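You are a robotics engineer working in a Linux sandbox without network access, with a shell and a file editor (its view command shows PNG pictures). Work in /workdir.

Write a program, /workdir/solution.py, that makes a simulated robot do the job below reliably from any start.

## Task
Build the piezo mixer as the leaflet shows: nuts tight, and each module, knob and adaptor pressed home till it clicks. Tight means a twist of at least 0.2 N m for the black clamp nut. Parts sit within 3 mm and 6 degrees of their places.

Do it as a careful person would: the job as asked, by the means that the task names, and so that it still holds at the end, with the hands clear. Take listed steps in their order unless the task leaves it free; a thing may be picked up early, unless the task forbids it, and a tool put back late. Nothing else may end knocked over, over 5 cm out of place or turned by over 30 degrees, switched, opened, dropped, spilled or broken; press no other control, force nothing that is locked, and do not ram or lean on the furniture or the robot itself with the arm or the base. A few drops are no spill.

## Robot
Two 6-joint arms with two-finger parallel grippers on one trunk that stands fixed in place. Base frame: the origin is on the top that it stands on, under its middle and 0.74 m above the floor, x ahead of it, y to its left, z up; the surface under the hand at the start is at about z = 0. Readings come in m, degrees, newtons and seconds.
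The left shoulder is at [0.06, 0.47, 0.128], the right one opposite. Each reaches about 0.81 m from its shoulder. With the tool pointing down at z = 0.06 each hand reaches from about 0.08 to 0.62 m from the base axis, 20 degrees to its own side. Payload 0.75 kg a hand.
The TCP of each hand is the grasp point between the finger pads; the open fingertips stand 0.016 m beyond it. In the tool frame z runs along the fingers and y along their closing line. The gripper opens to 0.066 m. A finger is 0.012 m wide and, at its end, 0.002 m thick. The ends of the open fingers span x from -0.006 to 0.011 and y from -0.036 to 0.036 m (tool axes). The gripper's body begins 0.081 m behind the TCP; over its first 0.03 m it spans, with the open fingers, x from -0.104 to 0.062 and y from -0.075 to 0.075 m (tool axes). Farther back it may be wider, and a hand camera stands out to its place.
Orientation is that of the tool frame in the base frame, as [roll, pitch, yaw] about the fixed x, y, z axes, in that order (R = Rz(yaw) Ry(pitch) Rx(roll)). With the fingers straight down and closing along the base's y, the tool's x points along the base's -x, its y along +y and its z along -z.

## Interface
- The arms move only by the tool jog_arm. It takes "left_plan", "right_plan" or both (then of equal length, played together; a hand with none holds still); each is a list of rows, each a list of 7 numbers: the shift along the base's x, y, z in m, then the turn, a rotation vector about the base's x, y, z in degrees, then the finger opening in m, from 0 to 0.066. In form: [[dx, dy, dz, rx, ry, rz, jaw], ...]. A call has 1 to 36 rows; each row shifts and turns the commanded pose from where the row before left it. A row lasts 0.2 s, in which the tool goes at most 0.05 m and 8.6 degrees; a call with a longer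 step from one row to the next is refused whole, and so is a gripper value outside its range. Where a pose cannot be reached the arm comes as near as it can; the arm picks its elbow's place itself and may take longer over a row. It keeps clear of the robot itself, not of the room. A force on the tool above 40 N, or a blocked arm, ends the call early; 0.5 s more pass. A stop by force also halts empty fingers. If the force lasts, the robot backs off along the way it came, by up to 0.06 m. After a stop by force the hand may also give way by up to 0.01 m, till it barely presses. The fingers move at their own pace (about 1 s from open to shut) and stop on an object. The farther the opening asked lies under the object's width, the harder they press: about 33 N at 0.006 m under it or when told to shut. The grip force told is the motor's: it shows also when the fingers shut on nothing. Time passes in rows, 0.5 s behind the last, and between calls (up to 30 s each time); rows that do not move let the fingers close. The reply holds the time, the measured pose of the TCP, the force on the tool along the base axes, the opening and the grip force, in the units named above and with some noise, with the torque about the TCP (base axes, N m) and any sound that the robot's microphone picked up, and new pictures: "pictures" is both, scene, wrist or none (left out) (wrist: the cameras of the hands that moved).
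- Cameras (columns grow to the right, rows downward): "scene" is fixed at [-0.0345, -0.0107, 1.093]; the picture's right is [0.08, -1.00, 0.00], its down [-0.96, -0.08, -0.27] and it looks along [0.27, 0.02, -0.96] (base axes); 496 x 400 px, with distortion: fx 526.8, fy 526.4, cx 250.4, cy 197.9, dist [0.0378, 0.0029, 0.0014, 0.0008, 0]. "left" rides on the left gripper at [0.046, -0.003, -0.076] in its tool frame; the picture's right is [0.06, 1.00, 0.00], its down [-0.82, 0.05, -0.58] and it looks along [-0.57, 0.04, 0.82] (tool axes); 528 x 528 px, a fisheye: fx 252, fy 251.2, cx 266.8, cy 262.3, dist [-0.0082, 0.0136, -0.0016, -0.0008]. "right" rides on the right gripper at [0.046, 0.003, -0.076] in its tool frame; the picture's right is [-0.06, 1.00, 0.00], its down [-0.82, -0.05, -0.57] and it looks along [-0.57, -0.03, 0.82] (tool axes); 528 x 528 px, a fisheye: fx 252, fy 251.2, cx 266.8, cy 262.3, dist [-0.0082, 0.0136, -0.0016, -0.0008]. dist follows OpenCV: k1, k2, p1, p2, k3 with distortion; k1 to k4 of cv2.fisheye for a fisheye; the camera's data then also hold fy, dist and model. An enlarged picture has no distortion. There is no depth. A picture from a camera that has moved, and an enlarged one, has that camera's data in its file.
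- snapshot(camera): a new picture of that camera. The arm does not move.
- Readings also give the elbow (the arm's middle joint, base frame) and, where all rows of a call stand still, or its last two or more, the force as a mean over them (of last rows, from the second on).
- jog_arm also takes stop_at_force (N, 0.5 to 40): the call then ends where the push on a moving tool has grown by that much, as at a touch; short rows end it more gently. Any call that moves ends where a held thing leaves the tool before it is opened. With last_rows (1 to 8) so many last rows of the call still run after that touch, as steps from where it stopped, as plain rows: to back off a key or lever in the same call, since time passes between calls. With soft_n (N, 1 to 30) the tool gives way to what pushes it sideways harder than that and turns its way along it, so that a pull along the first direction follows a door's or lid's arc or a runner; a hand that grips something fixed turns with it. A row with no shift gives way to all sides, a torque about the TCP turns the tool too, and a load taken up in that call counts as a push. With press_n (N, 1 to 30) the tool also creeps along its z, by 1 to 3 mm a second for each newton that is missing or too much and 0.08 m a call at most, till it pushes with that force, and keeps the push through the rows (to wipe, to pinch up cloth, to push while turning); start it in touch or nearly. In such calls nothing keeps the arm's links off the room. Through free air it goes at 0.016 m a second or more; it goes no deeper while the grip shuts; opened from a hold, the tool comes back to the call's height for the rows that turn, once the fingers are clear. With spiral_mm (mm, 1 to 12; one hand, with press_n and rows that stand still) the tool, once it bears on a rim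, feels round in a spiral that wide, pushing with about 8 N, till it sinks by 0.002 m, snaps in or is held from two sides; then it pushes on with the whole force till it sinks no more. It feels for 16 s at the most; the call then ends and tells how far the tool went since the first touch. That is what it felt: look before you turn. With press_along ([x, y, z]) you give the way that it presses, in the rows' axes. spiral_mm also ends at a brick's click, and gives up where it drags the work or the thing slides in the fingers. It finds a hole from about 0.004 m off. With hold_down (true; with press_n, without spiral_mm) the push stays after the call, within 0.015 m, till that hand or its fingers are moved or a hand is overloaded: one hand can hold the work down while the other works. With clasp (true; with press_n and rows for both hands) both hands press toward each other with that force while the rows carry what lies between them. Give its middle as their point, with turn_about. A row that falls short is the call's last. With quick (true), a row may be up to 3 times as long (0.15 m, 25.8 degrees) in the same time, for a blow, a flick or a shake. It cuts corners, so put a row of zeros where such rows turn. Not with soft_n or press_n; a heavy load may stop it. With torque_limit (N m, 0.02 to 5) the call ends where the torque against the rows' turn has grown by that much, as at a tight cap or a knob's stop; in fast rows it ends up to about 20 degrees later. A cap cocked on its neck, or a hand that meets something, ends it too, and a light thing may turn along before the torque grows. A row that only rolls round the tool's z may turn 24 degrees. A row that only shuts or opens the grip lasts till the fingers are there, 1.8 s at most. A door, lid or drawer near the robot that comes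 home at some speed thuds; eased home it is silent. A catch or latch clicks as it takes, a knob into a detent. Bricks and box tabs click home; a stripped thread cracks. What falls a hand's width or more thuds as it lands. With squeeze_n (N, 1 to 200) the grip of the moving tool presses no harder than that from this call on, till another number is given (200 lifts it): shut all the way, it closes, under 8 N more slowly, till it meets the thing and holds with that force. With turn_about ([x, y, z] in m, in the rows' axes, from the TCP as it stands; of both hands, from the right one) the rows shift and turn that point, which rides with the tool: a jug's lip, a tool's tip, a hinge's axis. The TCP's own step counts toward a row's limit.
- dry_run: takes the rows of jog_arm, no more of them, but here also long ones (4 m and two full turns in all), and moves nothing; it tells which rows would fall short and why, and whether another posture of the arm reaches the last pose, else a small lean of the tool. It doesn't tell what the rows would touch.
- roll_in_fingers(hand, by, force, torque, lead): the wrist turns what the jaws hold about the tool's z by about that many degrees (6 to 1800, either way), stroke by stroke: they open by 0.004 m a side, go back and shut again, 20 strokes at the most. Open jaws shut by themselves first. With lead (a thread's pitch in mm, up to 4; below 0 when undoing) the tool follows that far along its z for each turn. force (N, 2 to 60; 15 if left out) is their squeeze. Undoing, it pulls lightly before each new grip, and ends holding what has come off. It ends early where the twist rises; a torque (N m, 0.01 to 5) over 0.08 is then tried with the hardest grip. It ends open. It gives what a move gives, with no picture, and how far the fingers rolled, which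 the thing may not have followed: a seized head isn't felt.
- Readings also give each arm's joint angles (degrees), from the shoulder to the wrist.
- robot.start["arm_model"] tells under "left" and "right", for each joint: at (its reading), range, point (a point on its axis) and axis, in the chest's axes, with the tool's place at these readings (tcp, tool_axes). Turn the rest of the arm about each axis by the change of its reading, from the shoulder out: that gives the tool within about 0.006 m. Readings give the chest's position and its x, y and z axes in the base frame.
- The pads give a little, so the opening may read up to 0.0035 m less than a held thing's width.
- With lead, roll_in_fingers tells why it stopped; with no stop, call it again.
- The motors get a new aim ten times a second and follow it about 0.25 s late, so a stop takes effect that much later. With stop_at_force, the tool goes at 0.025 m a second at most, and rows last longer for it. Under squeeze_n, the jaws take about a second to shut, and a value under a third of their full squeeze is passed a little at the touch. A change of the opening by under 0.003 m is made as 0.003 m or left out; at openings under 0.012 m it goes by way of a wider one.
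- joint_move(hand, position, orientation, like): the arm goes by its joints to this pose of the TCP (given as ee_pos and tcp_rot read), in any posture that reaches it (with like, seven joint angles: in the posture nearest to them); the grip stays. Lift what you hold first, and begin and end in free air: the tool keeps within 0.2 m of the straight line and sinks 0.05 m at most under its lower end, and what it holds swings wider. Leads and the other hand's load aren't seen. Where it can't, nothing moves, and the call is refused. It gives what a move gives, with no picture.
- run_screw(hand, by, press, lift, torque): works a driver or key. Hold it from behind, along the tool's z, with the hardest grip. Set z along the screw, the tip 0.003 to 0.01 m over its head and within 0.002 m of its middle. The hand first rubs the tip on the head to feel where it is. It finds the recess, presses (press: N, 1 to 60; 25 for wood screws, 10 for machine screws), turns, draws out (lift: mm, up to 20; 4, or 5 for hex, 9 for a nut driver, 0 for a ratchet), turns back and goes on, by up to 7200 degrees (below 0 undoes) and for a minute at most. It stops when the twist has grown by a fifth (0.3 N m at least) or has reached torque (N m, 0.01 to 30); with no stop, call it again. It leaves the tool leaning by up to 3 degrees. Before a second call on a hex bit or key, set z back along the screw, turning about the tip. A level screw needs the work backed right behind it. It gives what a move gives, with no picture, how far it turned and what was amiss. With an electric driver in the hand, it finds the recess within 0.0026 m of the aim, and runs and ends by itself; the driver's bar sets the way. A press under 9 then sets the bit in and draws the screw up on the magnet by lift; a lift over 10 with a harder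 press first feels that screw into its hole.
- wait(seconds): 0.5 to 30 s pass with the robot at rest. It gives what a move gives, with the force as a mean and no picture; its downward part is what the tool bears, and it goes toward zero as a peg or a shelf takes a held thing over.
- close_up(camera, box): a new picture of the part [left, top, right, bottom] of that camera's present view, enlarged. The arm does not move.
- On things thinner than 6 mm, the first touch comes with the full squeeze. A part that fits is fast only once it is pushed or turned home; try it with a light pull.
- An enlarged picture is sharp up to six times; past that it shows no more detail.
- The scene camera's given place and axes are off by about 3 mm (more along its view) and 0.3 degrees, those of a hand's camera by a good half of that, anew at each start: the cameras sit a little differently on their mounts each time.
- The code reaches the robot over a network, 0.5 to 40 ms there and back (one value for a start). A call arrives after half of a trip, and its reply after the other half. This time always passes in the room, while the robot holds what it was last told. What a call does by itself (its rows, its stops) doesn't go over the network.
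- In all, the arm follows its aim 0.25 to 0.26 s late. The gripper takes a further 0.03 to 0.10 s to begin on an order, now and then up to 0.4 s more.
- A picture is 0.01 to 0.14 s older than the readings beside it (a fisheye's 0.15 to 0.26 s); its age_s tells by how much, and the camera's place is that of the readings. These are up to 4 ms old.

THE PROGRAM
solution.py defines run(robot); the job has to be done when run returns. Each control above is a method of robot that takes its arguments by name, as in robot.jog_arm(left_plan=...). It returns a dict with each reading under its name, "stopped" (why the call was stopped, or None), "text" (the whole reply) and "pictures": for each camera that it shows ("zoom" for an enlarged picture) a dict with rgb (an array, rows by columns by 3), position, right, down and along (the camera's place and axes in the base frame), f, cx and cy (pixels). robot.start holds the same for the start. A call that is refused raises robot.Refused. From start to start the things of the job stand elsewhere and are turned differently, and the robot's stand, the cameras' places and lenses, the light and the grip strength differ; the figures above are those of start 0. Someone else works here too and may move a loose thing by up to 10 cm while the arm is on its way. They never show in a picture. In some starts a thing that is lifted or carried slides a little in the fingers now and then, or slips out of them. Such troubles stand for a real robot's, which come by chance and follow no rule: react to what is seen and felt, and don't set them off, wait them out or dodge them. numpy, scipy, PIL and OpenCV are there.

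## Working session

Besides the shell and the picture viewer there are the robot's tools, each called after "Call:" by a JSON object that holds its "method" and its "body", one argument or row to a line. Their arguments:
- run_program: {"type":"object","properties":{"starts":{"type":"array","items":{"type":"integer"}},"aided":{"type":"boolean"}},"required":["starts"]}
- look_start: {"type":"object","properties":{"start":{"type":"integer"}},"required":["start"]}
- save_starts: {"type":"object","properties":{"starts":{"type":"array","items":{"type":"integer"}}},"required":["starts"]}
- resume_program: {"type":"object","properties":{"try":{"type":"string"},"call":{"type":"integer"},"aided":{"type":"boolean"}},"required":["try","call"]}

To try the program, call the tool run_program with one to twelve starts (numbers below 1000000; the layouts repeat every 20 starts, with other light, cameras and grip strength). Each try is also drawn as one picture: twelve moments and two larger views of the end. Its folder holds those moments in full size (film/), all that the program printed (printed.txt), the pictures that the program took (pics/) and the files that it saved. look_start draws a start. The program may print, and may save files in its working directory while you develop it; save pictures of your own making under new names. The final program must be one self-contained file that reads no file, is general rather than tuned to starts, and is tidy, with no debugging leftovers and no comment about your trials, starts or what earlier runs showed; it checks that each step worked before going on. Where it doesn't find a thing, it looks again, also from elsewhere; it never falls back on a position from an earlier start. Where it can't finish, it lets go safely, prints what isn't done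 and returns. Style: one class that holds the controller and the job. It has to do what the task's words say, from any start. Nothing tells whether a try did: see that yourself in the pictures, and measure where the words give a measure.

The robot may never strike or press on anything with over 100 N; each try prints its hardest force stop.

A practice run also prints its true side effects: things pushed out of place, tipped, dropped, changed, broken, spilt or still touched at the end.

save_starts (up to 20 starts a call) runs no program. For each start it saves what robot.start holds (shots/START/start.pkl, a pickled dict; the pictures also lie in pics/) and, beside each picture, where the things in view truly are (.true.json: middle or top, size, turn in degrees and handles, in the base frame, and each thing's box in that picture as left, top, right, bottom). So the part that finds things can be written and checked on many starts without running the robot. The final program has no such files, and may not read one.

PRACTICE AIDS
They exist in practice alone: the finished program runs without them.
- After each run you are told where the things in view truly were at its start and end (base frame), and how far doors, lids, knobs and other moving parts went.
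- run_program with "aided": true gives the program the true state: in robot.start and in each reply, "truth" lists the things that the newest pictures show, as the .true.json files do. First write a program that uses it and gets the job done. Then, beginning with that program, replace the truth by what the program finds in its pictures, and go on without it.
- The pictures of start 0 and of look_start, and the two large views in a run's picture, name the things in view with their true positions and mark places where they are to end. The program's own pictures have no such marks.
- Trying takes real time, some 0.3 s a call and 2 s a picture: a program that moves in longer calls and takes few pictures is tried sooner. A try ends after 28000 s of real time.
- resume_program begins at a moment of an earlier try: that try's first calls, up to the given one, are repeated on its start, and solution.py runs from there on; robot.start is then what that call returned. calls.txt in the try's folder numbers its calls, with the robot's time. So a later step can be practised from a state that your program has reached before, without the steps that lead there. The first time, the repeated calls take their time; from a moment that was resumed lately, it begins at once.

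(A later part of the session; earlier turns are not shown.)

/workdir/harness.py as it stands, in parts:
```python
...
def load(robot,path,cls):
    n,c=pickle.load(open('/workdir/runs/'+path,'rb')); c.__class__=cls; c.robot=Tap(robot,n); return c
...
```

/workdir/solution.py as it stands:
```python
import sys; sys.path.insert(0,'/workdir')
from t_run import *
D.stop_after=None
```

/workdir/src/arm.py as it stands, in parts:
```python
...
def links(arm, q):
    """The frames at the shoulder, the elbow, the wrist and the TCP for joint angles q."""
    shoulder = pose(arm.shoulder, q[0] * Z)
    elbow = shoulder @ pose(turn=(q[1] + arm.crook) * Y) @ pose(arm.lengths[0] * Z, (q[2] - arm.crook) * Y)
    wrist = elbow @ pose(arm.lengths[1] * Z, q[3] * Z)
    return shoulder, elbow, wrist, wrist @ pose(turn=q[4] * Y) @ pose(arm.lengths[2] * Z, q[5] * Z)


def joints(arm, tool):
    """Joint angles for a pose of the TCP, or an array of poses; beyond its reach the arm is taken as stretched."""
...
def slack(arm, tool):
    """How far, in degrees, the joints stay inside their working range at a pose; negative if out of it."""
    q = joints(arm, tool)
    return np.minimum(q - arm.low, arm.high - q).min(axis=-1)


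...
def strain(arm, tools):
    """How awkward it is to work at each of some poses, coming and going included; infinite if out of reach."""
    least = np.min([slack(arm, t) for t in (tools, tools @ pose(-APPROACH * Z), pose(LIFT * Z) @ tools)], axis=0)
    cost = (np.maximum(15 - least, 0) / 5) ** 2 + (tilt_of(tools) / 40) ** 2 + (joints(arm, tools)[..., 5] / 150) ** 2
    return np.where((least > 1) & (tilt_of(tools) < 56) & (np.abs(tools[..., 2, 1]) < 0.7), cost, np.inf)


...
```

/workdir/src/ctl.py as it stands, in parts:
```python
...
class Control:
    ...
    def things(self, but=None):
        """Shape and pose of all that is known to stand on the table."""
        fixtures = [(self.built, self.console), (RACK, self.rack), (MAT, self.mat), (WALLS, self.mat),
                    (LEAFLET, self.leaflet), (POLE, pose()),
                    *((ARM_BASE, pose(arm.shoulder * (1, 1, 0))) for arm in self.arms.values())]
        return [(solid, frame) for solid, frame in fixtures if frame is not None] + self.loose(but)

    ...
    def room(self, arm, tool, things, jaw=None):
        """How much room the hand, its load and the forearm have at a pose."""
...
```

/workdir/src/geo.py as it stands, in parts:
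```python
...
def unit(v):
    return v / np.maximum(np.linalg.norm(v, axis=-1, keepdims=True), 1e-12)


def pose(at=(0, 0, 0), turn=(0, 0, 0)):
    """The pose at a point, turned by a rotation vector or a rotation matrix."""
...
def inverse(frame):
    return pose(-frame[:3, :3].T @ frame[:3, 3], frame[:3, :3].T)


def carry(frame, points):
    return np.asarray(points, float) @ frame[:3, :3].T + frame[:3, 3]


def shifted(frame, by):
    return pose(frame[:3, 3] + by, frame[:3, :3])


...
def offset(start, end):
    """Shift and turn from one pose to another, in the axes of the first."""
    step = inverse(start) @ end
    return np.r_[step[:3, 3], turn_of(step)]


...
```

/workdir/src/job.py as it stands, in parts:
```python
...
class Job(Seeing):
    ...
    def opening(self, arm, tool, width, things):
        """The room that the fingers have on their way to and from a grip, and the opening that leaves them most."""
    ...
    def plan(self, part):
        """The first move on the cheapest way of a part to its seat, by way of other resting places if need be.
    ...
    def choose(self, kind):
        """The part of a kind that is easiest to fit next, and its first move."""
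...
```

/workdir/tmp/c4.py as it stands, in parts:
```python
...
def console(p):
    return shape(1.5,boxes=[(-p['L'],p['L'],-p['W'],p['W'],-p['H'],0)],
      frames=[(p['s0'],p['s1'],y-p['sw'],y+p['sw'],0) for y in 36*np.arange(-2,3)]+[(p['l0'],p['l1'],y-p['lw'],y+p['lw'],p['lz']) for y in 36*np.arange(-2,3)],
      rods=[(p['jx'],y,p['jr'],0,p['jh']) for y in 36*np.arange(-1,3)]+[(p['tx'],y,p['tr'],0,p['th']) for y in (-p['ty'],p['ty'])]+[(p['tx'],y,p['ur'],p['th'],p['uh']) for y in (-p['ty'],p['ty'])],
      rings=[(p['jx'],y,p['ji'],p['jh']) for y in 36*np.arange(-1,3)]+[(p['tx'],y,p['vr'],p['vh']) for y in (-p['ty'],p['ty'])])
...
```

```bash
cd /workdir && cat > tmp/lg.sh <<'EOF'
#!/bin/bash
# lg.sh RUN FROM TO [pattern]
awk -v a=$2 -v b=$3 '{ if (match($0,/^\[[0-9]+\]/)) n=substr($0,2,RLENGTH-2)+0; if (n>=a && n<=b) print }' /workdir/runs/$1/log.txt | grep -v "== check\|${5:-zzzz}" | grep -- "${4:-.}" | sed 's/  */ /g; s/\[ /[/g' | cut -c1-${W:-190}
EOF
chmod +x tmp/lg.sh; grep -n "move.*nut" runs/035_start13/log.txt | head -3; tmp/lg.sh 035_start13 0 9999 "console\|ready\|roll\|move.*nut\|seated.*nut\|Try\|home" | awk '/nut/{f=1} f' | head -70
```

```text
314:[516] move clamp nut right w25.6 tilt 3->0 cost 12 right
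320:[525] move clamp nut right w25.6 tilt 0->0 cost 12 right
346:[571] move clamp nut right w25.6 tilt 3->0 cost 25 [100.6 -86.4  -0. ] tilt 0 yaw 90
[516] move clamp nut right w25.6 tilt 3->0 cost 12 right
[525] move clamp nut right w25.6 tilt 0->0 cost 12 right
[528] console 0.63 [-0.33 0.15 0.32 -0.06 0.1 -0.02]
[532] console 0.67 [0.1 -0.43 -0.03 0.07 0.04 -0.03]
[545] ready [0.21 -0.41 -1.04 0.05 -0.19 0.02] F [1.3 0.6 2.2] gap 40.3
[546] roll [-0.04 -9.75 -10.25 -0.91 0.84 76.93] : 535.0 strokes: 5 F [2.1 0.6 1.7] gap 66.0
[549] ready [-1.1 -0.66 -0.23 0.36 0.2 -0.13] F [-1. -1.3 0.4] gap 40.1
[550] roll [-0.22 -1.42 0.39 0.7 0.44 65.74] : 540.0 strokes: 7 F [0.9 0.3 -1.4] gap 39.1
[553] ready [0.36 -0.46 -0.44 -0.04 0.23 0.18] F [0.2 0.3 1.6] gap 39.1
[554] roll [-1.61 -2.4 -1.15 0.32 1.16 156.79] : 443.0 strokes: 8 F [1.4 1.5 1.5] gap 59.3
[558] ready [0.05 0.09 -0.93 0.05 0.04 0.29] F [-1.6 -0.2 1.3] gap 40.3
[559] roll [-1.37 -2.39 -7.63 -0.43 0.62 -1. ] : 540.0 strokes: 5 F [-2.2 -0.9 -0.1] gap 66.0
[562] ready [-1.25 -0.57 0.4 -0.14 -0.08 0.11] F [-1. -0.2 2. ] gap 40.1
[563] roll_in_fingers {'hand': 'right', 'by': 540, 'lead': 1.5, 'force': 15, 'torque': 0.35} fingers rolled: 241.0 | strokes: 4 | stopped: the twist at the wrist rose to the torque asked for
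[563] roll [-1.27 -4.17 -2.36 0.14 0.73 52.65] : 241.0 strokes: 4 stopped: the twist at the wrist rose to the torque asked for F [0.6 0.6 1.1] gap 66.0
[566] ready [0.59 0.91 0.04 -0.04 -0.06 0.12] F [0.8 1.7 1.9] gap 39.8
[567] roll_in_fingers {'hand': 'right', 'by': 540, 'lead': 1.5, 'force': 15, 'torque': 0.35} fingers rolled: 110.0 | strokes: 3 | stopped: the twist at the wrist rose to the torque asked for
[567] roll [3.67 -4.68 -0.54 0.93 1.52 85.06] : 110.0 strokes: 3 stopped: the twist at the wrist rose to the torque asked for F [0.9 1.8 1.2] gap 59.5
[567] home [0. 0. 0. 0. 0. 0.] F [0.9 1.8 1.2] gap 59.5 True
[570] console 0.62 [-2.72 -3.24 1.52 -0.15 0.03 -1.12]
[571] seated clamp nut 0.79/58 [378.2 -147.1 61.3] tilt 0 yaw -2 d [-2.61 -3.41 0.76 0.15 0.45 -1.12] [0.12 -0.16 -0.75 0.3 0.42 0. ] [0. 0. 0. 0.]
[571] move clamp nut right w25.6 tilt 3->0 cost 25 [100.6 -86.4 -0. ] tilt 0 yaw 90
[582] move clamp nut right w25.6 tilt 1->0 cost 25 [100.6 -86.4 -0. ] tilt 0 yaw -30
[594] move clamp nut left w25.6 tilt 0->0 cost 13 left
[608] move clamp nut left w25.6 tilt 1->1 cost 12 left
[611] console 0.57 [0.47 -0.27 -0.8 0.22 0. -0.31]
[615] console 0.67 [-1.26 0.32 -0.67 0.03 0.07 0.24]
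[625] ready [-0.36 0.15 -0.04 -0.09 -0.04 0.03] F [1.4 -0.6 1.6] gap 40.3
[626] roll [1.96 -0.78 -3.74 1.58 0.7 136.1 ] : 423.0 strokes: 8 F [1.2 -0.7 0.6] gap 38.4
[629] ready [-0.12 0.52 -1.04 -0.08 -0.04 0.12] F [1. -0.4 1. ] gap 38.4
[630] roll [5.05 -1.16 2.38 1.56 0.5 163.62] : 347.0 strokes: 7 F [3.1 -2.5 5. ] gap 58.3
[634] ready [-0.92 1.09 -0.51 -0.27 -0.55 0.33] F [0.8 -0.4 2.8] gap 40.3
[635] roll_in_fingers {'hand': 'left', 'by': 540, 'lead': 1.5, 'force': 15, 'torque': 0.35} fingers rolled: 141.0 | strokes: 3 | stopped: the grip shut on nothing
[635] roll [-0.79 12.04 1.35 -0.46 1.13 122.31] : 141.0 strokes: 3 stopped: the grip shut on nothing F [2.4 -1.4 1.9] gap 0.0
[638] ready [-0.49 -1.2 -1.03 0.01 -0.24 -0.17] F [1.1 0. 2.5] gap 40.1
[639] roll [8.83 -5.66 -11.03 2.34 -0.52 140.39] : 320.0 strokes: 4 F [1.1 -1.3 0.4] gap 65.8
[643] ready [-1.03 0.1 -1.04 -0.08 -0.14 0.12] F [1. -0.7 1.8] gap 39.8
[644] roll [10.18 -6.42 -6.23 1.21 0.82 146.11] : 296.0 strokes: 4 F [3.5 -4.2 0.3] gap 66.0
[648] ready [-0.72 0.18 -1.37 -0.19 0.26 0.32] F [0.8 -1. 2.4] gap 40.1
[649] roll [5.98 -4.09 1.09 0.17 1.05 -1.17] : 540.0 strokes: 6 F [-3. 2.7 -0.8] gap 66.0
[652] ready [1.22 -0.76 0.53 -0.29 0.25 0.12] F [0.4 1.2 2.5] gap 39.8
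[653] roll_in_fingers {'hand': 'left', 'by': 540, 'lead': 1.5, 'force': 15, 'torque': 0.35} fingers rolled: 283.0 | strokes: 4 | stopped: the twist at the wrist rose to the torque asked for
[653] roll [10.74 -3.69 2.59 2.2 1.95 88.81] : 283.0 strokes: 4 stopped: the twist at the wrist rose to the torque asked for F [0.3 -0.5 0.2] gap 65.8
[656] ready [0.48 0.29 1.35 0.02 0.16 0.33] F [0.5 -0.6 2.8] gap 39.8
[657] roll_in_fingers {'hand': 'left', 'by': 540, 'lead': 1.5, 'force': 15, 'torque': 0.35} fingers rolled: 61.0 | strokes: 2 | stopped: the grip shut on nothing
[657] roll [3.9 -29.17 -1.35 1.32 0.25 93.83] : 61.0 strokes: 2 stopped: the grip shut on nothing F [-0.8 1.5 0. ] gap 0.0
[660] ready [-1.13 0.04 3.07 -0.19 -0.25 -0.17] F [1.2 -1.1 1.6] gap 40.1
[661] roll_in_fingers {'hand': 'left', 'by': 540, 'lead': 1.5, 'force': 15, 'torque': 0.35} fingers rolled: 61.0 | strokes: 2 | stopped: the grip shut on nothing
[661] roll [2.35 -28.68 -5.12 0.17 0.1 95.72] : 61.0 strokes: 2 stopped: the grip shut on nothing F [0.1 0. 0.2] gap 0.0
[664] ready [0.3 -0.4 1.24 0.21 0.26 -0.07] F [1.2 -0.5 1.9] gap 40.1
[665] roll_in_fingers {'hand': 'left', 'by': 540, 'lead': 1.5, 'force': 15, 'torque': 0.35} fingers rolled: 40.0 | strokes: 1 | stopped: the grip shut on nothing
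[665] roll [4.82 -30.93 2.49 1.71 1.08 85.13] : 40.0 strokes: 1 stopped: the grip shut on nothing F [0.2 1.4 0.9] gap 0.0
[668] ready [0.2 -0.22 1.55 0.01 0.16 0.03] F [0.9 0.4 1.5] gap 40.1
[669] roll_in_fingers {'hand': 'left', 'by': 540, 'lead': 1.5, 'force': 15, 'torque': 0.35} fingers rolled: 60.0 | strokes: 2 | stopped: the grip shut on nothing
[669] roll [3.19 -19.19 3.46 0.23 0.89 59.33] : 60.0 strokes: 2 stopped: the grip shut on nothing F [-1.6 2.3 -0.5] gap 0.0
[672] ready [0.79 0.92 1.75 0.32 0.27 0.23] F [0.4 -0.7 1.8] gap 40.1
[673] roll_in_fingers {'hand': 'left', 'by': 540, 'lead': 1.5, 'force': 15, 'torque': 0.35} fingers rolled: 39.0 | strokes: 1 | stopped: the grip shut on nothing
[673] roll [-0.28 -17.23 2.09 0.9 0.19 70.93] : 39.0 strokes: 1 stopped: the grip shut on nothing F [0.2 -0.7 1.1] gap 0.0
[673] home [0. 0. 0. 0. 0. 0.] F [0.2 -0.7 1.1] gap 0.0 False
[676] console 0.63 [-5.49 13.3 1.6 -0.12 0.1 3.92]
[677] seated clamp nut 0.87/57 [377.6 78.6 60.7] tilt 1 yaw 2 d [-5.88 13.39 0.53 -0.42 -0.35 3.92] [-0.38 0.12 -1.07 -0.32 -0.44 0. ] [0. 0. 0. 0.]
Trying again: the clamp nut is not quite home.
[678] move clamp nut left w25.6 tilt 1->0 cost 12 left
[689] ready [0.5 -0.13 0.8 -0.4 -0.06 0. ] F [1.1 -1.6 1.4] gap 39.8
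[690] roll_in_fingers {'hand': 'left', 'by': 540, 'lead': 1.5, 'force': 15, 'torque': 0.35} fingers rolled: 61.0 | strokes: 2 | stopped: the grip shut on nothing
[690] roll [1.2 12.13 3.63 0.15 1.68 96.18] : 61.0 strokes: 2 stopped: the grip shut on nothing F [-1.3 0.4 0.2] gap 0.0
[693] ready [0.49 2.03 -8.46 -0.38 -0.66 -0.01] F [0.7 1.6 17.9] gap 40.6
[694] roll_in_fingers {'hand': 'left', 'by': 540, 'lead': 1.5, 'force': 15, 'torque': 0.35} fingers rolled: 122.0 | strokes: 3 | stopped: the grip shut on nothing
[694] roll [0.96 -4.97 -11.69 1.19 0.29 82.28] : 122.0 strokes: 3 stopped: the grip shut on nothing F [-2.8 4.1 -1.2] gap 0.0
[697] ready [0.46 0.56 0.59 -0.1 0.05 0.01] F [1.2 -1. 1.5] gap 40.1
```

```bash
cd /workdir; for r in 035_start4 035_start0 035_start13 035_start7 034_start4 033_start4 033_start14; do echo $r; ls -l --time-style=+%H:%M:%S runs/$r/solution.py runs/$r/log.txt runs/$r/film.png runs/$r/calls.txt | awk '{printf "%s %s; ", $6, $7}' | sed 's#runs/[^/]*/##g'; echo; ls -l --time-style=+%H:%M:%S runs/$r/ck_* | awk '{print $7,$6}' | sed 's#.*/ck_##; s#_# #; s#.pkl##' | sort -n | awk '{a[NR]=$0} END{for(i=1;i<=NR;i+=int(NR/6)+1) printf "%s | ", a[i]; print a[NR]}'; done; awk '{print $4}' runs/035_start13/calls.txt | sort | uniq -c; ls runs/035_start13/pics | wc -l; df -h /workdir | tail -1; du -sh runs
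```

```text
035_start4
00:00:00 calls.txt; 00:00:00 film.png; 03:24:00 log.txt; 02:58:59 solution.py; 
166 529.2 03:04:18 | 287 783.1 03:08:00 | 433 1096.7 03:12:06 | 520 1309.0 03:14:58 | 636 1569.9 03:19:17 | 728 1778.3 03:22:33 | 747 1813.9 03:23:00
035_start0
00:00:00 calls.txt; 00:00:00 film.png; 03:14:50 log.txt; 02:58:59 solution.py; 
177 556.9 03:04:31 | 244 710.7 03:06:30 | 311 869.0 03:08:30 | 368 998.5 03:10:16 | 441 1170.0 03:12:24 | 501 1329.8 03:14:14 | 518 1372.5 03:14:38
035_start13
00:00:00 calls.txt; 00:00:00 film.png; 03:48:11 log.txt; 02:58:59 solution.py; 
163 509.4 03:04:08 | 299 843.6 03:08:07 | 419 1121.4 03:11:49 | 594 1813.2 03:21:24 | 798 3062.5 03:40:29 | 950 3390.9 03:45:06 | 1026 3515.9 03:47:16
035_start7
00:00:00 calls.txt; 00:00:00 film.png; 04:24:31 log.txt; 02:58:59 solution.py; 
156 482.2 03:03:47 | 273 753.8 03:07:02 | 391 1008.7 03:10:38 | 576 2069.4 03:24:43 | 1028 3384.2 03:37:37 | 2566 8321.2 04:20:54 | 2700 8715.9 04:24:30
034_start4
00:00:00 calls.txt; 00:00:00 film.png; 02:46:41 log.txt; 01:50:28 solution.py; 
433 1019.7 01:58:50 | 597 1356.2 02:03:01 | 756 2070.6 02:12:11 | 969 2608.9 02:18:04 | 1507 4023.0 02:28:58 | 2040 5393.8 02:39:38 | 2351 6171.0 02:45:51
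033_start4
00:00:00 calls.txt; 00:00:00 film.png; 01:46:05 log.txt; 01:34:53 solution.py; 
221 576.8 01:40:11 | 262 666.2 01:41:13 | 316 773.9 01:42:52 | 349 847.2 01:43:29 | 376 891.7 01:44:22 | 409 970.5 01:45:05 | 412 983.7 01:45:14
033_start14
00:00:00 calls.txt; 00:00:00 film.png; 01:45:26 log.txt; 01:34:52 solution.py; 
166 488.1 01:39:12 | 317 820.9 01:44:16 | 335 844.7 01:44:31 | 353 868.0 01:44:46 | 371 892.2 01:45:02 | 389 916.1 01:45:18 | 397 926.6 01:45:24
    236 close_up
    786 jog_arm
     26 roll_in_fingers
      8 snapshot
494
/dev/vda        252G  5.7G   76G   7% /
4.1G	runs
```

```bash
cd /workdir; n=$(grep "move.*bar" runs/035_start4/log.txt | head -1 | sed 's/\[\([0-9]*\)\].*/\1/'); tmp/lg.sh 035_start4 $n $((n+175)) | head -90
```

```text
[394] seated red module 0.73/136 [347.8 30.5 44.9] tilt 0 yaw 0 d [-0.42 0.07 0.32 -0.28 0.27 -0.22] [0.01 0.38 0.02 -0.25 -0.14 -0. ] [1.11 0. 0. 0. ]
[394] move locking bar right w14 tilt 0->0 cost 21 only
[402] near locking bar 0.85/159 [451.5 -42. 24.8] tilt 1 yaw 0 d [0.07 -0.21 -1.07 -0.63 0.25 0.09]
[404] at [-0.46 0.33 0.69 0.18 -0.45 -0.11] F [0.2 -0.4 2.3] gap 28.1
[405] shut [-0.95 0. 4.2 0.18 -0.35 -0.04] F [3.3 3.1 7. ] gap 13.3
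[408] held locking bar 0.88/111 [453.2 -43.9 73. ] tilt 0 yaw 0 d [1.18 -1.71 -0.25 0.38 0.02 0.44] 0.82/86 0.88/111
[408] move locking bar right w14 tilt 1->1 cost 19 only
[412] held locking bar 0.90/102 [383.8 -39.7 109. ] tilt 0 yaw -180 d [-0.96 -1.93 0.83 0.19 0.02 -0.03] 0.84/83 0.90/102
[413] console 0.63 [-0.82 -0.07 1.09 0.12 0.14 -0.05]
[417] held locking bar 0.88/98 [383.3 -41.7 102.1] tilt 0 yaw -180 d [0.13 0.06 -0.35 0.02 0.01 -0.01] 0.88/98 0.90/101
[418] console 0.64 [0.06 -0.16 -0.32 0.11 0.01 0.05]
[423] over [-0.22 0.22 0.8 -0. 0.1 -0.11] F [-1.4 -2.3 0. ] gap 13.3
[424] in [-0.03 -1.04 -2.91 0.2 -0.19 -0.17] F [2.8 3.2 11.6] gap 13.3
[425] deep [-1.44 0.09 0.86 0. -0.5 -0.31] F [0.5 1.1 2.9] gap 13.3
[427] home [0.1 1.59 9.83 0.18 0.78 -179.78] F [0.7 1. 5.3] gap 13.3 False
[430] console 0.68 [0.18 0.02 0.13 0.04 0.06 -0.06]
[432] seated locking bar 0.84/157 [384.4 -41.7 71.8] tilt 1 yaw 0 d [-0.9 1.41 1.13 -1.47 -0.86 179.67] [0.82 0.17 10.81 -0.1 0.76 -0.04] [0. 0. 0. 0.]
Trying again: the locking bar is not quite home.
[433] move locking bar right w14 tilt 1->0 cost 14 only
[438] near locking bar 0.83/215 [383.9 -44.4 71.4] tilt 2 yaw 0 d [-0.46 -2.64 -0.44 1.15 1.22 0.16]
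[440] at [0.5 -1.06 0.88 0.18 0.21 0.04] F [1. 1.2 2.6] gap 28.1
[441] shut [-0.44 0.54 3.78 -0.13 0.39 0.04] F [-1.4 -1. -0.5] gap 13.3
[447] home [0.2 -2.64 0.35 1.16 1.88 0.19] F [0.9 2.2 10.8] gap 13.3 True
[450] console 0.55 [-0.51 -0.34 -0.06 0.08 -0.11 0.01]
[453] seated locking bar 0.85/219 [383.5 -42.9 60.3] tilt 1 yaw 0 d [-0.2 1.56 -1.11 -0.43 -2.21 -0.14] [0.47 -0.72 -0.66 0.66 -0.22 0.03] [0. 0. 0. 0.]
[453] move clamp nut right w25.6 tilt 2->0 cost 14 right
[457] near clamp nut 0.79/72 [280.3 -338.5 6.7] tilt 1 yaw -101 d [-1.16 -0.1 -0.11 -2.42 -0.54 -0.04]
[460] at [0.46 -0.04 -0.06 -0.04 0.22 -0.03] F [0.4 0.2 2.5] gap 32.3
[461] shut [0.61 -0.28 0.44 0.05 0.33 0.26] F [-2.2 -1.4 5.4] gap 24.3
[463] held clamp nut 0.78/55 [280.8 -336.4 57.3] tilt 0 yaw -102 d [-2.08 -0.27 0.45 0.43 -0.03 0. ] 0.78/55 0.79/56
[463] move clamp nut right w25.6 tilt 1->1 cost 12 right
[466] held clamp nut 0.72/42 [384.2 -146.7 109.9] tilt 1 yaw -90 d [-0.25 1.54 0.2 -0.1 -0.22 -0. ] 0.72/42 0.74/46
[467] console 0.68 [-0.91 -0.2 -1.02 0.03 -0.02 0.06]
[469] held clamp nut 0.74/47 [382.2 -148.6 86.4] tilt 0 yaw -89 d [-0.22 -0.1 -0.08 0.08 0.05 0. ] 0.74/47 0.73/45
[470] console 0.83 [-0.24 0.33 -0.85 0.07 0.05 0.02]
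[471] over [0.14 0.12 -0.4 0.08 -0.04 -0.14] F [0.7 0.6 1.6] gap 24.3
[472] in [-0.71 -0.18 -0.01 -0.03 -0.05 -0.2 ] F [1.3 -0.7 2.8] gap 24.3
[473] deep [-0.12 0.09 0.98 -0.04 0.05 -0.21] F [0.5 1.7 1.1] gap 24.3
[478] ready [-0.42 0.04 0.48 0.04 0.34 -0.36] F [0.4 0.1 1.2] gap 40.3
[479] roll [3.6 0.3 0.36 -1.87 -1.27 -171.18] : 540.0 strokes: 4 F [0.4 0.8 -0.7] gap 66.1
[481] jog_arm {} right hand out of reach, approached as far as the arm can: row 5 (row 5: joint 6 at its end (1 is at the shoulder); short by 0.002 m and 6.0 degrees)
Trying again: the right hand stopped: out of reach.
[482] move clamp nut right w25.6 tilt 1->0 cost 12 right
[485] held clamp nut 0.25/2 [383.7 -148.1 114.5] tilt 1 yaw -60 d [0.38 0.07 -0.07 -0. 0.05 0. ] 0.25/2 0.24/2
Trying again: the clamp nut is not to be seen in the fingers.
[485] move clamp nut right w25.6 tilt 2->0 cost 13 right
[487] held clamp nut 0.24/2 [384.8 -146. 106.3] tilt 2 yaw -150 d [-1.62 -0.02 -9.15 -1.51 -0.56 -0. ] 0.17/1 0.24/2
Trying again: the clamp nut is not to be seen in the fingers.
[487] move clamp nut right w25.6 tilt 1->1 cost 25 [333.5 -231.9 9. ] tilt 0 yaw -135
[489] held clamp nut 0.12/0 [331. -232.8 58.4] tilt 9 yaw -135 d [2.08 -1.18 -3.09 -0.24 -8.58 -0. ] 0.11/0 0.12/0
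[497] down [333.1 -232.64 3.77] F [0.1 -1.4 12.4] gap 39.9
[499] move clamp nut right w25.6 tilt 2->0 cost 15 right
[502] near clamp nut 0.79/69 [429. -345.2 6.7] tilt 1 yaw -130 d [-1.79 0.32 0.16 -1.31 0.44 0.03]
[505] at [0.07 0. -0.2 0.27 -0.02 -0.19] F [0.3 0.2 2.2] gap 33.1
[506] shut [0.63 -0.33 1. 0.17 0.08 -0.19] F [1. -0.1 10.5] gap 24.3
[508] held clamp nut 0.79/58 [431.4 -343.2 58.6] tilt 1 yaw -130 d [-2.01 -0.24 -0.46 0.07 -0.12 0. ] 0.79/58 0.79/57
[508] move clamp nut right w25.6 tilt 1->0 cost 12 right
[510] held clamp nut 0.78/58 [383. -146.2 108.9] tilt 0 yaw -15 d [1.09 0.41 0.74 -0.25 0.2 -0. ] 0.78/58 0.78/58
[511] console 0.60 [-0.28 0.11 0.88 -0.2 0.02 -0.09]
[513] held clamp nut 0.83/70 [382.3 -148.8 87.1] tilt 0 yaw -15 d [0.01 0.38 -0.11 -0.17 0.02 0. ] 0.83/70 0.82/68
[514] console 0.69 [-0.27 0.28 0.04 -0.08 0.07 0.08]
[517] over [-0.15 0.19 0.29 -0.1 0.27 0.08] F [-0.3 0.8 2.5] gap 24.3
[518] in [-1.78 -0.08 -6.44 -0.18 -0.53 0.01] F [0.4 0.7 16.4] gap 24.3
[519] spiral [1.28 -8.63 -18.25 -0.28 -0.29 0.21] F [5.2 5. 9.1] gap 24.3
Trying again: the clamp nut did not go in.
[520] move clamp nut right w25.6 tilt 1->0 cost 13 right
[522] held clamp nut 0.75/51 [381. -153.4 116.8] tilt 0 yaw -90 d [-2.19 -0.55 0.1 -0.1 0.02 -0. ] 0.72/44 0.75/51
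[523] console 0.54 [1.47 -0.26 -0.15 -0.2 0.14 -0.15]
[526] held clamp nut 0.76/54 [383.1 -147.2 86. ] tilt 1 yaw -90 d [-0.23 -0.28 -0.14 0.01 -0.06 -0. ] 0.76/54 0.76/55
[527] console 0.64 [-0.11 -0.15 -0.42 0.16 0.05 -0.05]
[534] over [-0.43 0.33 -0.47 0.04 0.04 -0.05] F [0.4 1. 1.7] gap 24.3
[535] in [0.22 1.29 -6.6 -0.47 0.23 -0.08] F [0.5 -0.6 16. ] gap 24.3
[536] spiral [-8.12 -0.22 -18.41 -0.35 0.62 0.3 ] F [4.4 2.4 9.7] gap 24.3
Trying again: the clamp nut did not go in.
[537] move clamp nut right w25.6 tilt 0->0 cost 26 [398.5 -241.6 8.9] tilt 0 yaw 135
[539] held clamp nut 0.81/59 [397.7 -248.4 69.1] tilt 0 yaw 135 d [-0.34 -1.27 0.78 -0.02 0.02 -0. ] 0.81/59 0.81/60
[547] down [398.61 -241.86 7.76] F [0.8 0.7 7.9] gap 24.3
[549] move clamp nut right w25.6 tilt 0->0 cost 13 right
[552] near clamp nut 0.79/70 [399.7 -242.3 7.6] tilt 0 yaw 149 d [-1.16 -0.24 -0.2 0.12 0.39 0. ]
[555] at [0.11 0.71 -0.74 0.03 0.23 0.03] F [-0.3 0.2 1.8] gap 35.3
[556] shut [0.03 0.39 -0.34 0.03 0.03 0.02] F [1. -0.2 9.3] gap 25.1
[558] held clamp nut 0.82/64 [399.5 -239.7 60. ] tilt 1 yaw 149 d [1.4 -0.5 -0.18 -0.14 0.1 -0. ] 0.82/64 0.82/64
[558] move clamp nut right w25.6 tilt 1->1 cost 12 right
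[560] held clamp nut 0.79/56 [383.3 -146.7 109.4] tilt 0 yaw -135 d [-0.07 -0.65 0.35 0.05 0.19 -0. ] 0.79/56 0.80/58
[561] console 0.62 [-1.34 0.57 -0.08 -0.03 0.03 0.03]
[563] held clamp nut 0.80/59 [381.9 -148.2 87.1] tilt 0 yaw -135 d [-0.2 -0.13 0.01 -0.2 -0.13 -0. ] 0.80/59 0.80/60
[564] console 0.59 [-0.13 0.05 0.26 -0.02 -0.07 -0.06]
[568] over [0.15 0.16 -0.03 -0.21 -0.08 0.01] F [0.6 0.7 1.4] gap 25.1
[569] in [-0.75 0.55 -6.86 -0.5 -0.49 -0.02] F [-0.5 0.5 16.6] gap 25.1
```

```bash
cd /workdir && tmp/lg.sh 035_start0 170 540 "move\|Try\|near\|found\|down\|slip\|stopped" | head -75
```

```text
[172] found white module 0.69/195 [495.7 286.1 17.8] tilt 95 yaw -114 d 
[172] found white module 0.66/174 [496.2 285.6 17.4] tilt 94 yaw -114 d 
[178] move yellow module right w23.6 tilt 15->15 cost 17 yellow
[184] near yellow module 0.74/191 [368.8 -154.7 35.2] tilt 0 yaw -4 d [0.25 0.26 0.14 0.27 0.01 0.24]
[191] move yellow module right w23.6 tilt 15->15 cost 17 yellow
[194] move yellow module right w23.6 tilt 14->15 cost 16 yellow
[220] move green module left w23.6 tilt 33->45 cost 27 [262.5 259.2 35.6] tilt 0 yaw 90
[226] near green module 0.65/100 [381.3 234.8 24.3] tilt 78 yaw -2 d [1.19 0.85 -0.18 -0.4 -0.67 -0.21]
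[231] move green module left w23.6 tilt 34->49 cost 26 [262.5 259.2 35.6] tilt 0 yaw 90
[242] down [261.94 258.48 35.67] F [1.1 -0.6 6.8] gap 23.2
[244] move green module left w23.6 tilt 0->0 cost 12 green
[248] near green module 0.71/127 [259.4 258.5 35.7] tilt 2 yaw 90 d [0.01 2.5 0.05 2.19 0.21 0.23]
[254] move green module left w23.6 tilt 3->3 cost 12 green
[281] move red module left w23.6 tilt 34->39 cost 27 [392.9 209.8 35.6] tilt 0 yaw 120
[285] near red module 0.82/282 [399.4 361.1 22.2] tilt 73 yaw -122 d [-0.64 2.15 -0.72 -0.29 0.33 0.29]
[291] move red module left w23.6 tilt 34->39 cost 26 [392.9 209.8 35.6] tilt 0 yaw 120
[294] jog_arm {} stopped in row 7 (left hand): the held thing left the tool; the commanded pose is now the measured one
Trying again: the module slipped out of the left hand.
[303] found red module 0.76/145 [394.8 208.5 34.1] tilt 1 yaw 120 d 
[303] found red module 0.63/87 [394.4 208.4 33.9] tilt 1 yaw 120 d 
[303] move red module left w23.6 tilt 1->0 cost 12 red
[307] near red module 0.72/133 [394.7 209.1 35.1] tilt 1 yaw 120 d [0.53 -0.29 1. 1.06 -0.95 -0.04]
[312] move red module left w23.6 tilt 2->1 cost 13 red
[324] jog_arm {'press_n': 9, 'press_along': [0, 0, -1], 'spiral_mm': 3} the left tool went since the first touch: [0.0, 0.003, -0.0113] | stopped in row 8 (left hand): it sank and bears agai
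[338] move blue module right w23.6 tilt 33->45 cost 34 [394.2 -189.2 35.6] tilt 0 yaw -90
[344] near blue module 0.81/292 [373.8 -210.5 25.5] tilt 79 yaw 7 d [0.09 -0.21 -0.51 -0.26 -0.37 -0.08]
[350] move blue module right w23.6 tilt 33->50 cost 26 [394.2 -189.2 35.6] tilt 0 yaw -90
[353] move blue module right w23.6 tilt 50->45 cost 26 [98.2 -41.2 26.7] tilt 0 yaw 30
[364] down [99.16 -41.23 25.92] F [-0.3 1.4 7. ] gap 23.2
[366] move blue module right w23.6 tilt 0->1 cost 12 blue
Trying again: the right hand has no free way.
[368] move blue module right w12 tilt 0->1 cost 13 blue
[373] near blue module 0.75/126 [100.3 -39.3 24.8] tilt 1 yaw 30 d [1.97 1.13 -1.17 -0.28 -0.78 0.22]
[378] move blue module right w12 tilt 1->1 cost 15 blue
[405] move white module left w44.4 tilt 5->12 cost 49 [199.1 175.7 26.1] tilt 78 yaw 150
[411] near white module 0.12/1 [495.9 288.3 13.7] tilt 93 yaw -114 d [-2.34 4.08 -0.35 1.27 -0.11 0.81]
Trying again: the module is not where it had been.
[420] found white module 0.68/171 [585.5 301.2 16.2] tilt 78 yaw -118 d 
[420] found white module 0.76/187 [584.8 301.3 16.2] tilt 78 yaw -118 d 
[420] move white module left w44.4 tilt 12->12 cost 49 [199.1 175.7 26.1] tilt 78 yaw 150
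[424] near white module 0.72/193 [584.9 301.8 15.8] tilt 79 yaw -118 d [-0.53 0.31 -0.32 -0.71 -0.38 -0.73]
[429] move white module left w44.4 tilt 11->12 cost 50 [199.1 175.7 26.1] tilt 78 yaw 150
[439] down [199.85 175.7 25.82] F [0.3 2.5 10.4] gap 44.2
[441] move white module right w23.6 tilt 33->45 cost 26 [201.8 -215.5 35.7] tilt 0 yaw 0
[446] near white module 0.67/120 [200.6 177.2 25.6] tilt 78 yaw 150 d [0.11 -0.16 -1.62 -0.16 0.34 0.19]
[454] move white module right w23.6 tilt 33->47 cost 26 [201.8 -215.5 35.7] tilt 0 yaw 0
Trying again: the right hand has no free way.
[454] move white module right w23.6 tilt 33->47 cost 26 [98.7 -171.2 26.7] tilt 0 yaw 30
Trying again: the right hand has no free way.
[454] move white module right w23.6 tilt 33->47 cost 26 [201.9 -160.1 35.7] tilt 0 yaw -60
Trying again: the right hand has no free way.
[454] move white module right w23.6 tilt 33->47 cost 26 [263.6 -170.3 35.6] tilt 0 yaw 0
[458] move white module right w23.6 tilt 47->42 cost 25 [98.9 -170.5 26.7] tilt 0 yaw -60
[470] down [100.19 -169.82 26.06] F [0.4 1.1 5.5] gap 23.0
[472] move white module right w23.6 tilt 1->0 cost 12 white
[476] near white module 0.71/122 [100.1 -168.3 25.6] tilt 0 yaw -61 d [-1.34 0.71 -0.43 -0.48 -0.56 -0.55]
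[482] move white module right w23.6 tilt 1->0 cost 12 white
[503] move locking bar left w14 tilt 10->10 cost 19 only
[511] near locking bar 0.80/185 [446.7 11.4 25.1] tilt 1 yaw 0 d [-0.63 0.13 -1.7 -0.75 0.11 0.02]
Trying again: there is no place for the locking bar.
Trying again: there is no place for the locking bar.
Trying again: there is no place for the locking bar.
Trying again: there is no place for the locking bar.
Trying again: there is no place for the locking bar.
Trying again: there is no place for the locking bar.
Trying again: there is no place for the locking bar.
Trying again: there is no place for the locking bar.
Trying again: there is no place for the locking bar.
Trying again: there is no place for the locking bar.
Trying again: there is no place for the locking bar.
Trying again: there is no place for the locking bar.
Trying again: there is no place for the locking bar.
[529] down [444.41 11.66 50.65] F [1.5 -1.1 1.4] gap 13.2
```

```bash
cd /workdir && ls runs/035_start0/ck_* | xargs -n1 basename | sort -t_ -k2 -n | tr '\n' ' '; tmp/lg.sh 035_start0 500 520; cat > tmp/q1.py <<'EOF'
from tmp.ck import *
c=ck('035_start0',518); arm=c.arms['left']; part=arm.held
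print(ps(part.pose)); print(offset(part.pose@BAR.holds[1],arm.pose), [np.round(offset(h,arm.hold),1) for h in BAR.holds if np.abs(offset(h,arm.hold)[3:]).max()<8])
for sp in BAR.spins:
    t=c.console@BAR.seats['only']@sp@arm.hold
    print(joints(arm,t),[slack(arm,x) for x in (t,t@pose(-APPROACH*Z),pose(LIFT*Z)@t)],strain(arm,t),c.opening(arm,t,14,c.things(part)))
print(arm.low,arm.high)
EOF
python tmp/q1.py
```

```text
ck_177_556.9.pkl ck_190_596.7.pkl ck_193_608.0.pkl ck_218_651.6.pkl ck_230_686.3.pkl ck_244_710.7.pkl ck_253_732.8.pkl ck_279_786.9.pkl ck_290_811.4.pkl ck_295_823.2.pkl ck_311_869.0.pkl ck_336_914.6.pkl ck_349_950.5.pkl ck_352_964.8.pkl ck_366_995.2.pkl ck_368_998.5.pkl ck_377_1026.5.pkl ck_403_1077.5.pkl ck_412_1103.6.pkl ck_428_1143.2.pkl ck_441_1170.0.pkl ck_453_1211.8.pkl ck_457_1235.2.pkl ck_472_1269.5.pkl ck_481_1291.6.pkl ck_501_1329.8.pkl ck_518_1372.5.pkl [502] console 0.76 [0.01 -0.12 0.94 0.02 -0.06 0.02]
[503] seated white module 0.81/183 [343.1 -62.5 45.7] tilt 0 yaw -0 d [0.2 -0.14 0.6 -0.42 -0.5 -0.01] [-0.03 -0.22 -0.01 -0.33 -0.02 -0.32] [0. 0.13 0.01 0. ]
[503] move locking bar left w14 tilt 10->10 cost 19 only
[511] near locking bar 0.80/185 [446.7 11.4 25.1] tilt 1 yaw 0 d [-0.63 0.13 -1.7 -0.75 0.11 0.02]
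[516] at [1.77 -1.36 3.52 0.39 0.54 -0.12] F [-4.7 5.9 0.4] gap 28.2
[517] shut [1.58 -1.36 3.56 0.39 0.54 -0.12] F [-0.8 2.2 4.5] gap 13.2
[445.4  11.7  73.7] tilt 0 yaw 0
[-14.45   0.19   1.77   0.03   0.64 179.91] []
[-52.04  36.58  67.25  -6.36  68.72  39.58] [np.float64(27.424880301891662), np.float64(30.650947884709268), np.float64(29.40872289100544)] 0.12722115880781323 (np.float64(-1.4832675502522272), 21)
[ -58.4    66.37   11.22    6.45  110.87 -146.91] [np.float64(-8.775294302200091), np.float64(-8.775294302200091), np.float64(-8.775294302200091)] inf (np.float64(-1.744886296280489), 21)
[-169.  -98.   20. -120.   18. -169.] [169.  64. 172. 169. 120. 169.]
```

```bash
cd /workdir && cat > tmp/q2.py <<'EOF'
from tmp.ck import *
def dbg(c,arm,goal):
    things=c.things(arm.held); ends=[arm.pose,goal]
    print('ends',[ps(e) for e in ends],[np.round(joints(arm,e)) for e in ends],[round(c.room(arm,e,things),1) for e in ends])
    for rise, draw in ((0, 0), (40, 0), (40, 25), (90, 0), (90, 50), (10, 60), (60, 120), (140, 100), (10, 150),(100, 220), (200, 200)):
        bends = [shifted(end, rise * Z - unit((end[:3, 3] - arm.shoulder) * (1, 1, 0))* np.clip(np.hypot(*(end[:2, 3] - arm.shoulder[:2])) - 260, 0, draw)) for end in ends]
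        stops = [joints(arm, stop) for stop in (ends[0], *bends, ends[1])]
        path = np.vstack([np.linspace(a, b, 1 + int(np.ceil(np.abs(b - a) @ STRIDE)))[1:] for a, b in zip(stops, stops[1:])])
        r=[c.room(arm,links(arm,q)[3],things) for q in path]; i=int(np.argmin(r)); t=links(arm,path[i])[3]
        who=min(things,key=lambda th:c.room(arm,t,[th]))
        print(rise,draw,'slack',[round(slack(arm,b)) for b in bends],'min',round(r[i],1),i,len(path),np.round(t[:3,3]),IDS.get(id(who[0]),'built'),np.round(who[1][:3,3]))
c=ck('035_start0',453); arm=c.arms['right']; m=c.plan(arm.held); dbg(c,arm,shifted(m.goal,LIFT*Z)@arm.hold)
c=ck('035_start0',366); m,part=c.choose(MODULE); arm=m.arm; arm.jaw=c.opening(arm, part.pose @ m.hold, m.width, c.things(part))[1]; dbg(c,arm,part.pose@m.hold@pose(-APPROACH*Z))
EOF
python tmp/q2.py
```

```text
ends ['[184.4 170.7  88.4] tilt 147 yaw -121', '[ 273.8 -181.7  101.7] tilt 133 yaw 90'] [array([ 83.,  45.,  53., -16.,  53.,  30.]), array([ 34.,  -6., 137.,  68.,  41.,  73.])] [np.float64(27.6), 30]
0 0 slack [19, 23] min -14.5 28 72 [261.  25.  88.] built [324.  11.  45.]
40 0 slack [20, 27] min 30 0 86 [185. 171.  98.] built [324.  11.  45.]
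40 25 slack [27, 29] min 24.8 4 84 [180. 146. 128.] POLE [0. 0. 0.]
90 0 slack [14, 33] min 30 0 103 [185. 172.  98.] built [324.  11.  45.]
90 50 slack [34, 38] min 14.6 8 98 [175. 122. 178.] POLE [0. 0. 0.]
10 60 slack [26, 26] min -5.1 43 91 [254. -74.  98.] built [324.  11.  45.]
60 120 slack [27, 27] min 12.5 10 110 [172. 113. 128.] POLE [0. 0. 0.]
140 100 slack [43, 40] min 5.8 83 115 [ 221. -253.  243.] WALLS [313.  10.   9.]
10 150 slack [17, 20] min -4.3 43 107 [220. -87.  89.] built [324.  11.  45.]
100 220 slack [29, 33] min 2.8 78 114 [ 215. -242.  188.] WALLS [313.  10.   9.]
200 200 slack [48, 42] min 1.0 76 119 [ 221. -240.  294.] WALLS [313.  10.   9.]
ends ['[125.7 -66.   78.4] tilt 135 yaw -60', '[106.6 -34.6  93. ] tilt 180 yaw -60'] [array([  64.,    6.,  126.,   66.,   40., -106.]), array([ 84.,  19.,  91.,   0.,  70., -36.])] [np.float64(29.2), np.float64(14.0)]
0 0 slack [22, 45] min 5.8 31 44 [ 91. -48.  80.] POLE [0. 0. 0.]
40 0 slack [26, 43] min 8.2 37 52 [ 95. -45. 121.] POLE [0. 0. 0.]
40 25 slack [27, 45] min -1.1 47 54 [102. -62. 130.] POLE [0. 0. 0.]
90 0 slack [32, 34] min 10.9 43 62 [100. -44. 172.] POLE [0. 0. 0.]
90 50 slack [34, 38] min -7.9 55 63 [101. -84. 183.] POLE [0. 0. 0.]
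10 60 slack [25, 49] min -8.0 53 60 [102. -79. 101.] POLE [0. 0. 0.]
60 120 slack [30, 46] min -8.0 70 77 [101. -83. 125.] POLE [0. 0. 0.]
140 100 slack [44, 30] min -7.9 69 76 [102. -78. 168.] POLE [0. 0. 0.]
10 150 slack [20, 46] min -8.0 77 84 [102. -82. 103.] POLE [0. 0. 0.]
100 220 slack [32, 38] min -26.7 28 88 [ 102. -213.  178.] WALLS [313.  10.   9.]
200 200 slack [42, 19] min -38.2 31 88 [ 102. -213.  278.] WALLS [313.  10.   9.]
```

```bash
cd /workdir && cat > tmp/q3.py <<'EOF'
from tmp.ck import *
for run in sys.argv[1:]:
    out={'left':[], 'right':[]}
    for f in sorted(glob.glob(f'runs/{run}/ck_*.pkl'),key=lambda f:int(f.split('_')[-2])):
        n,d=Un(open(f,'rb')).load()
        for s,a in d['arms'].items():
            if a.held and a.held.kind.round:
                F=inverse(a.hold); z=10 if a.held.kind is not ADAPTOR else 17
                out[s].append(f"{a.held.kind.name[:2]}{carry(F,(0,0,z))[1]:.1f}")
    for s in out: print(run,s,np.round(d['arms'][s].error,1),' '.join(out[s][:14]))
EOF
python tmp/q3.py 035_start13 035_start4 035_start7 034_start4; tmp/lg.sh 035_start13 790 1060 "move\|over\|] in\|spiral\|home\|seated\|at \[\|shut\|deep\|heard" | grep -A60 "move gold\|move adaptor" | head -50
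```

```text
035_start13 left [ 0.2  0.  -0.2  0.6  1.2 -1.2  1.3 -2.1 -1.1 -0.2 -0.2 -0. ] cl-0.2 cl-0.0 kn-0.4 kn0.3 kn-0.0
035_start13 right [-2.1 -0.3  0.1  5.3  0.1  2.3 -0.8 -0.1 -0.4  0.1  0.   0. ] cl0.7 cl0.7 kn1.6 kn-0.8 kn1.6 ad1.9 ad1.8 ad1.6 ad1.7
035_start4 left [ 1.9 -0.4 -0.  -4.6  0.2  2.9  0.2  2.  -0.   0.  -0.2  0. ] 
035_start4 right [ 0.8  0.   0.5 -2.7 -0.9 -2.  -0.   2.2  1.3 -0.1 -0.4 -0. ] cl2.1 cl0.8 cl0.8 cl0.8 cl2.0 cl1.7 cl2.0 cl1.5 cl2.3 cl1.9 cl1.4 cl1.4 cl-0.3 cl1.6
035_start7 left [ 0.1 -0.4  0.4 -1.  -0.  -1.2  0.2  0.4 -2.5 -0.1 -0.1 -0. ] 
035_start7 right [ 0.5  0.3 -0.6 -1.8  1.7 -4.2  1.   0.9 -0.9  0.1  0.  -0. ] cl1.1 cl-0.0 cl-0.0 cl-0.0 cl-0.0 cl1.0 cl-0.5 cl1.0 cl-0.4
034_start4 left [ 1.9 -0.3 -0.1 -4.6  0.2  2.9  0.   2.  -0.1  0.  -0.2  0. ] cl-0.2 kn-0.0 kn-0.1 kn-0.2 kn0.6 kn0.5
034_start4 right [ 0.7  0.1  0.4 -2.7 -0.9 -2.  -0.   2.5  1.4 -0.1 -0.4 -0. ] cl0.0 cl1.4 cl1.6 cl2.0 cl1.8 cl1.8 cl1.6 cl1.7 cl1.9 cl1.8 cl1.6 cl1.8 cl0.0 cl0.0
[915] move adaptor right w13.8 tilt 0->0 cost 12 IN 4
[923] at [0.95 0.15 -0.17 0.09 0. -0.03] F [-1. 0. 1.4] gap 28.8
[924] shut [0.68 -0.53 0.41 -0.01 -0.1 0.09] F [0.5 1.1 2.9] gap 12.5
[926] move adaptor right w13.8 tilt 1->0 cost 12 IN 4
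[940] over [-0.52 -0.88 -0.12 0.22 -0.11 -0.04] F [-0.3 -0.1 2.3] gap 12.5
[941] in [-0.41 -0.39 0.49 -0.03 -0.01 -0.01] F [-0.2 -0.2 1. ] gap 12.5
[942] deep [-0.31 -0.04 -4.11 -0.02 -0.31 -0. ] F [-0.3 -0.4 6.7] gap 12.5
[946] jog_arm {} heard: snap
[948] home [0.33 0.32 -1.13 -0.08 0.14 -59.78] F [0.6 1.1 9.1] gap 12.5 True
[952] seated adaptor 0.85/54 [277.1 -63.9 48.3] tilt 1 yaw 2 d [-0.02 -0.7 2.63 0.57 0.34 59.7 ] [0.04 -0.14 0.16 0.52 0.28 -0. ] [0. 0. 0. 0.]
[952] move adaptor right w13.8 tilt 0->0 cost 12 IN 3
[959] at [0.71 0.08 0.37 0.07 -0.06 0.18] F [0.5 1.3 1.7] gap 27.6
[960] shut [1.11 -1.14 1.08 0.07 -0.06 0.29] F [-0.2 1.7 4. ] gap 12.5
[962] move adaptor right w13.8 tilt 1->0 cost 12 IN 3
[977] over [0.09 0.04 0.99 -0.05 0.14 0.25] F [-1.2 -1. 1. ] gap 12.5
[978] in [-0.24 -0.31 -0.72 -0.03 0.14 0.35] F [0.8 2.2 3.2] gap 12.5
[979] deep [-0.39 -0.44 -4.07 -0.11 -0.31 -0.21] F [0. 1.7 6.5] gap 12.5
[984] jog_arm {} heard: snap
[986] home [0.39 -0.6 -4.99 -0.19 -0.11 -59.82] F [-1. -2.9 9.2] gap 12.5 True
[990] seated adaptor 0.84/58 [275.8 -28.3 46.8] tilt 1 yaw 3 d [-0.73 -0.43 5.08 0.77 0.43 59.88] [-0.13 -0.19 0.05 0.72 -0.06 -0. ] [0. 0. 0. 0.]
[990] move adaptor right w13.8 tilt 0->0 cost 12 IN 2
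[995] at [-0.8 -0.36 -0.62 -0.18 -0.09 -0.05] F [-0.5 1.7 2. ] gap 27.6
[996] shut [-0.68 -0.62 -0.12 -0.17 -0.08 0.06] F [0.4 0.9 3.6] gap 12.5
[998] move adaptor right w13.8 tilt 1->0 cost 12 IN 2
[1008] over [-0.22 0.06 0.35 -0.36 -0.09 0.13] F [-0.2 0.7 2. ] gap 12.5
[1009] in [-0.37 -0.28 -0.16 -0.35 -0.19 0.17] F [-0.1 -1.2 0.7] gap 12.5
[1010] deep [-0.52 -0.24 -3.06 -0.34 -0.39 0.3 ] F [0.6 1.1 4.5] gap 12.5
[1013] jog_arm {} heard: snap
[1015] home [0.32 0.49 -1.1 -0.11 0.08 -75.15] F [-2.5 -4.7 4.4] gap 12.5 True
[1019] seated adaptor 0.85/55 [274.6 8.5 46.9] tilt 0 yaw 3 d [-0.15 -0.41 1.75 -0.15 0.47 75.23] [0.09 0.3 0.25 0.07 0.5 -0. ] [0. 0. 0. 0.]
[1019] move adaptor right w13.8 tilt 0->1 cost 12 IN 1
[1024] at [0.69 -0.25 2.05 -0.13 0.03 -0.09] F [-0.6 -0.8 1. ] gap 27.6
[1025] shut [0.74 -1.54 2.76 -0.12 0.12 -0.1 ] F [-0.8 -2.6 3.2] gap 12.5
[1027] move adaptor right w13.8 tilt 1->1 cost 12 IN 1
[1042] over [-0.42 -0.07 -0.84 0.07 0.07 -0.07] F [-1. -1.2 1.4] gap 12.5
[1043] in [-0.22 -0.44 -0.47 -0.34 0.07 0.11] F [1.8 5.5 2.6] gap 12.5
[1044] deep [-0.45 -0.42 1.13 -0.33 0.05 -0.1 ] F [2.1 5.5 6.1] gap 12.5
[1047] jog_arm {} heard: snap
[1049] home [0.48 0.19 -0.7 0.03 0.15 -75.09] F [-2.7 -8.2 0.9] gap 12.5 True
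[1053] seated adaptor 0.81/59 [273.3 44.1 47.5] tilt 1 yaw 3 d [0.13 -0.16 1.68 0.27 0.31 75.18] [-0.06 0.11 1.27 0.49 0.34 -0. ] [0. 0. 0. 0.]
```

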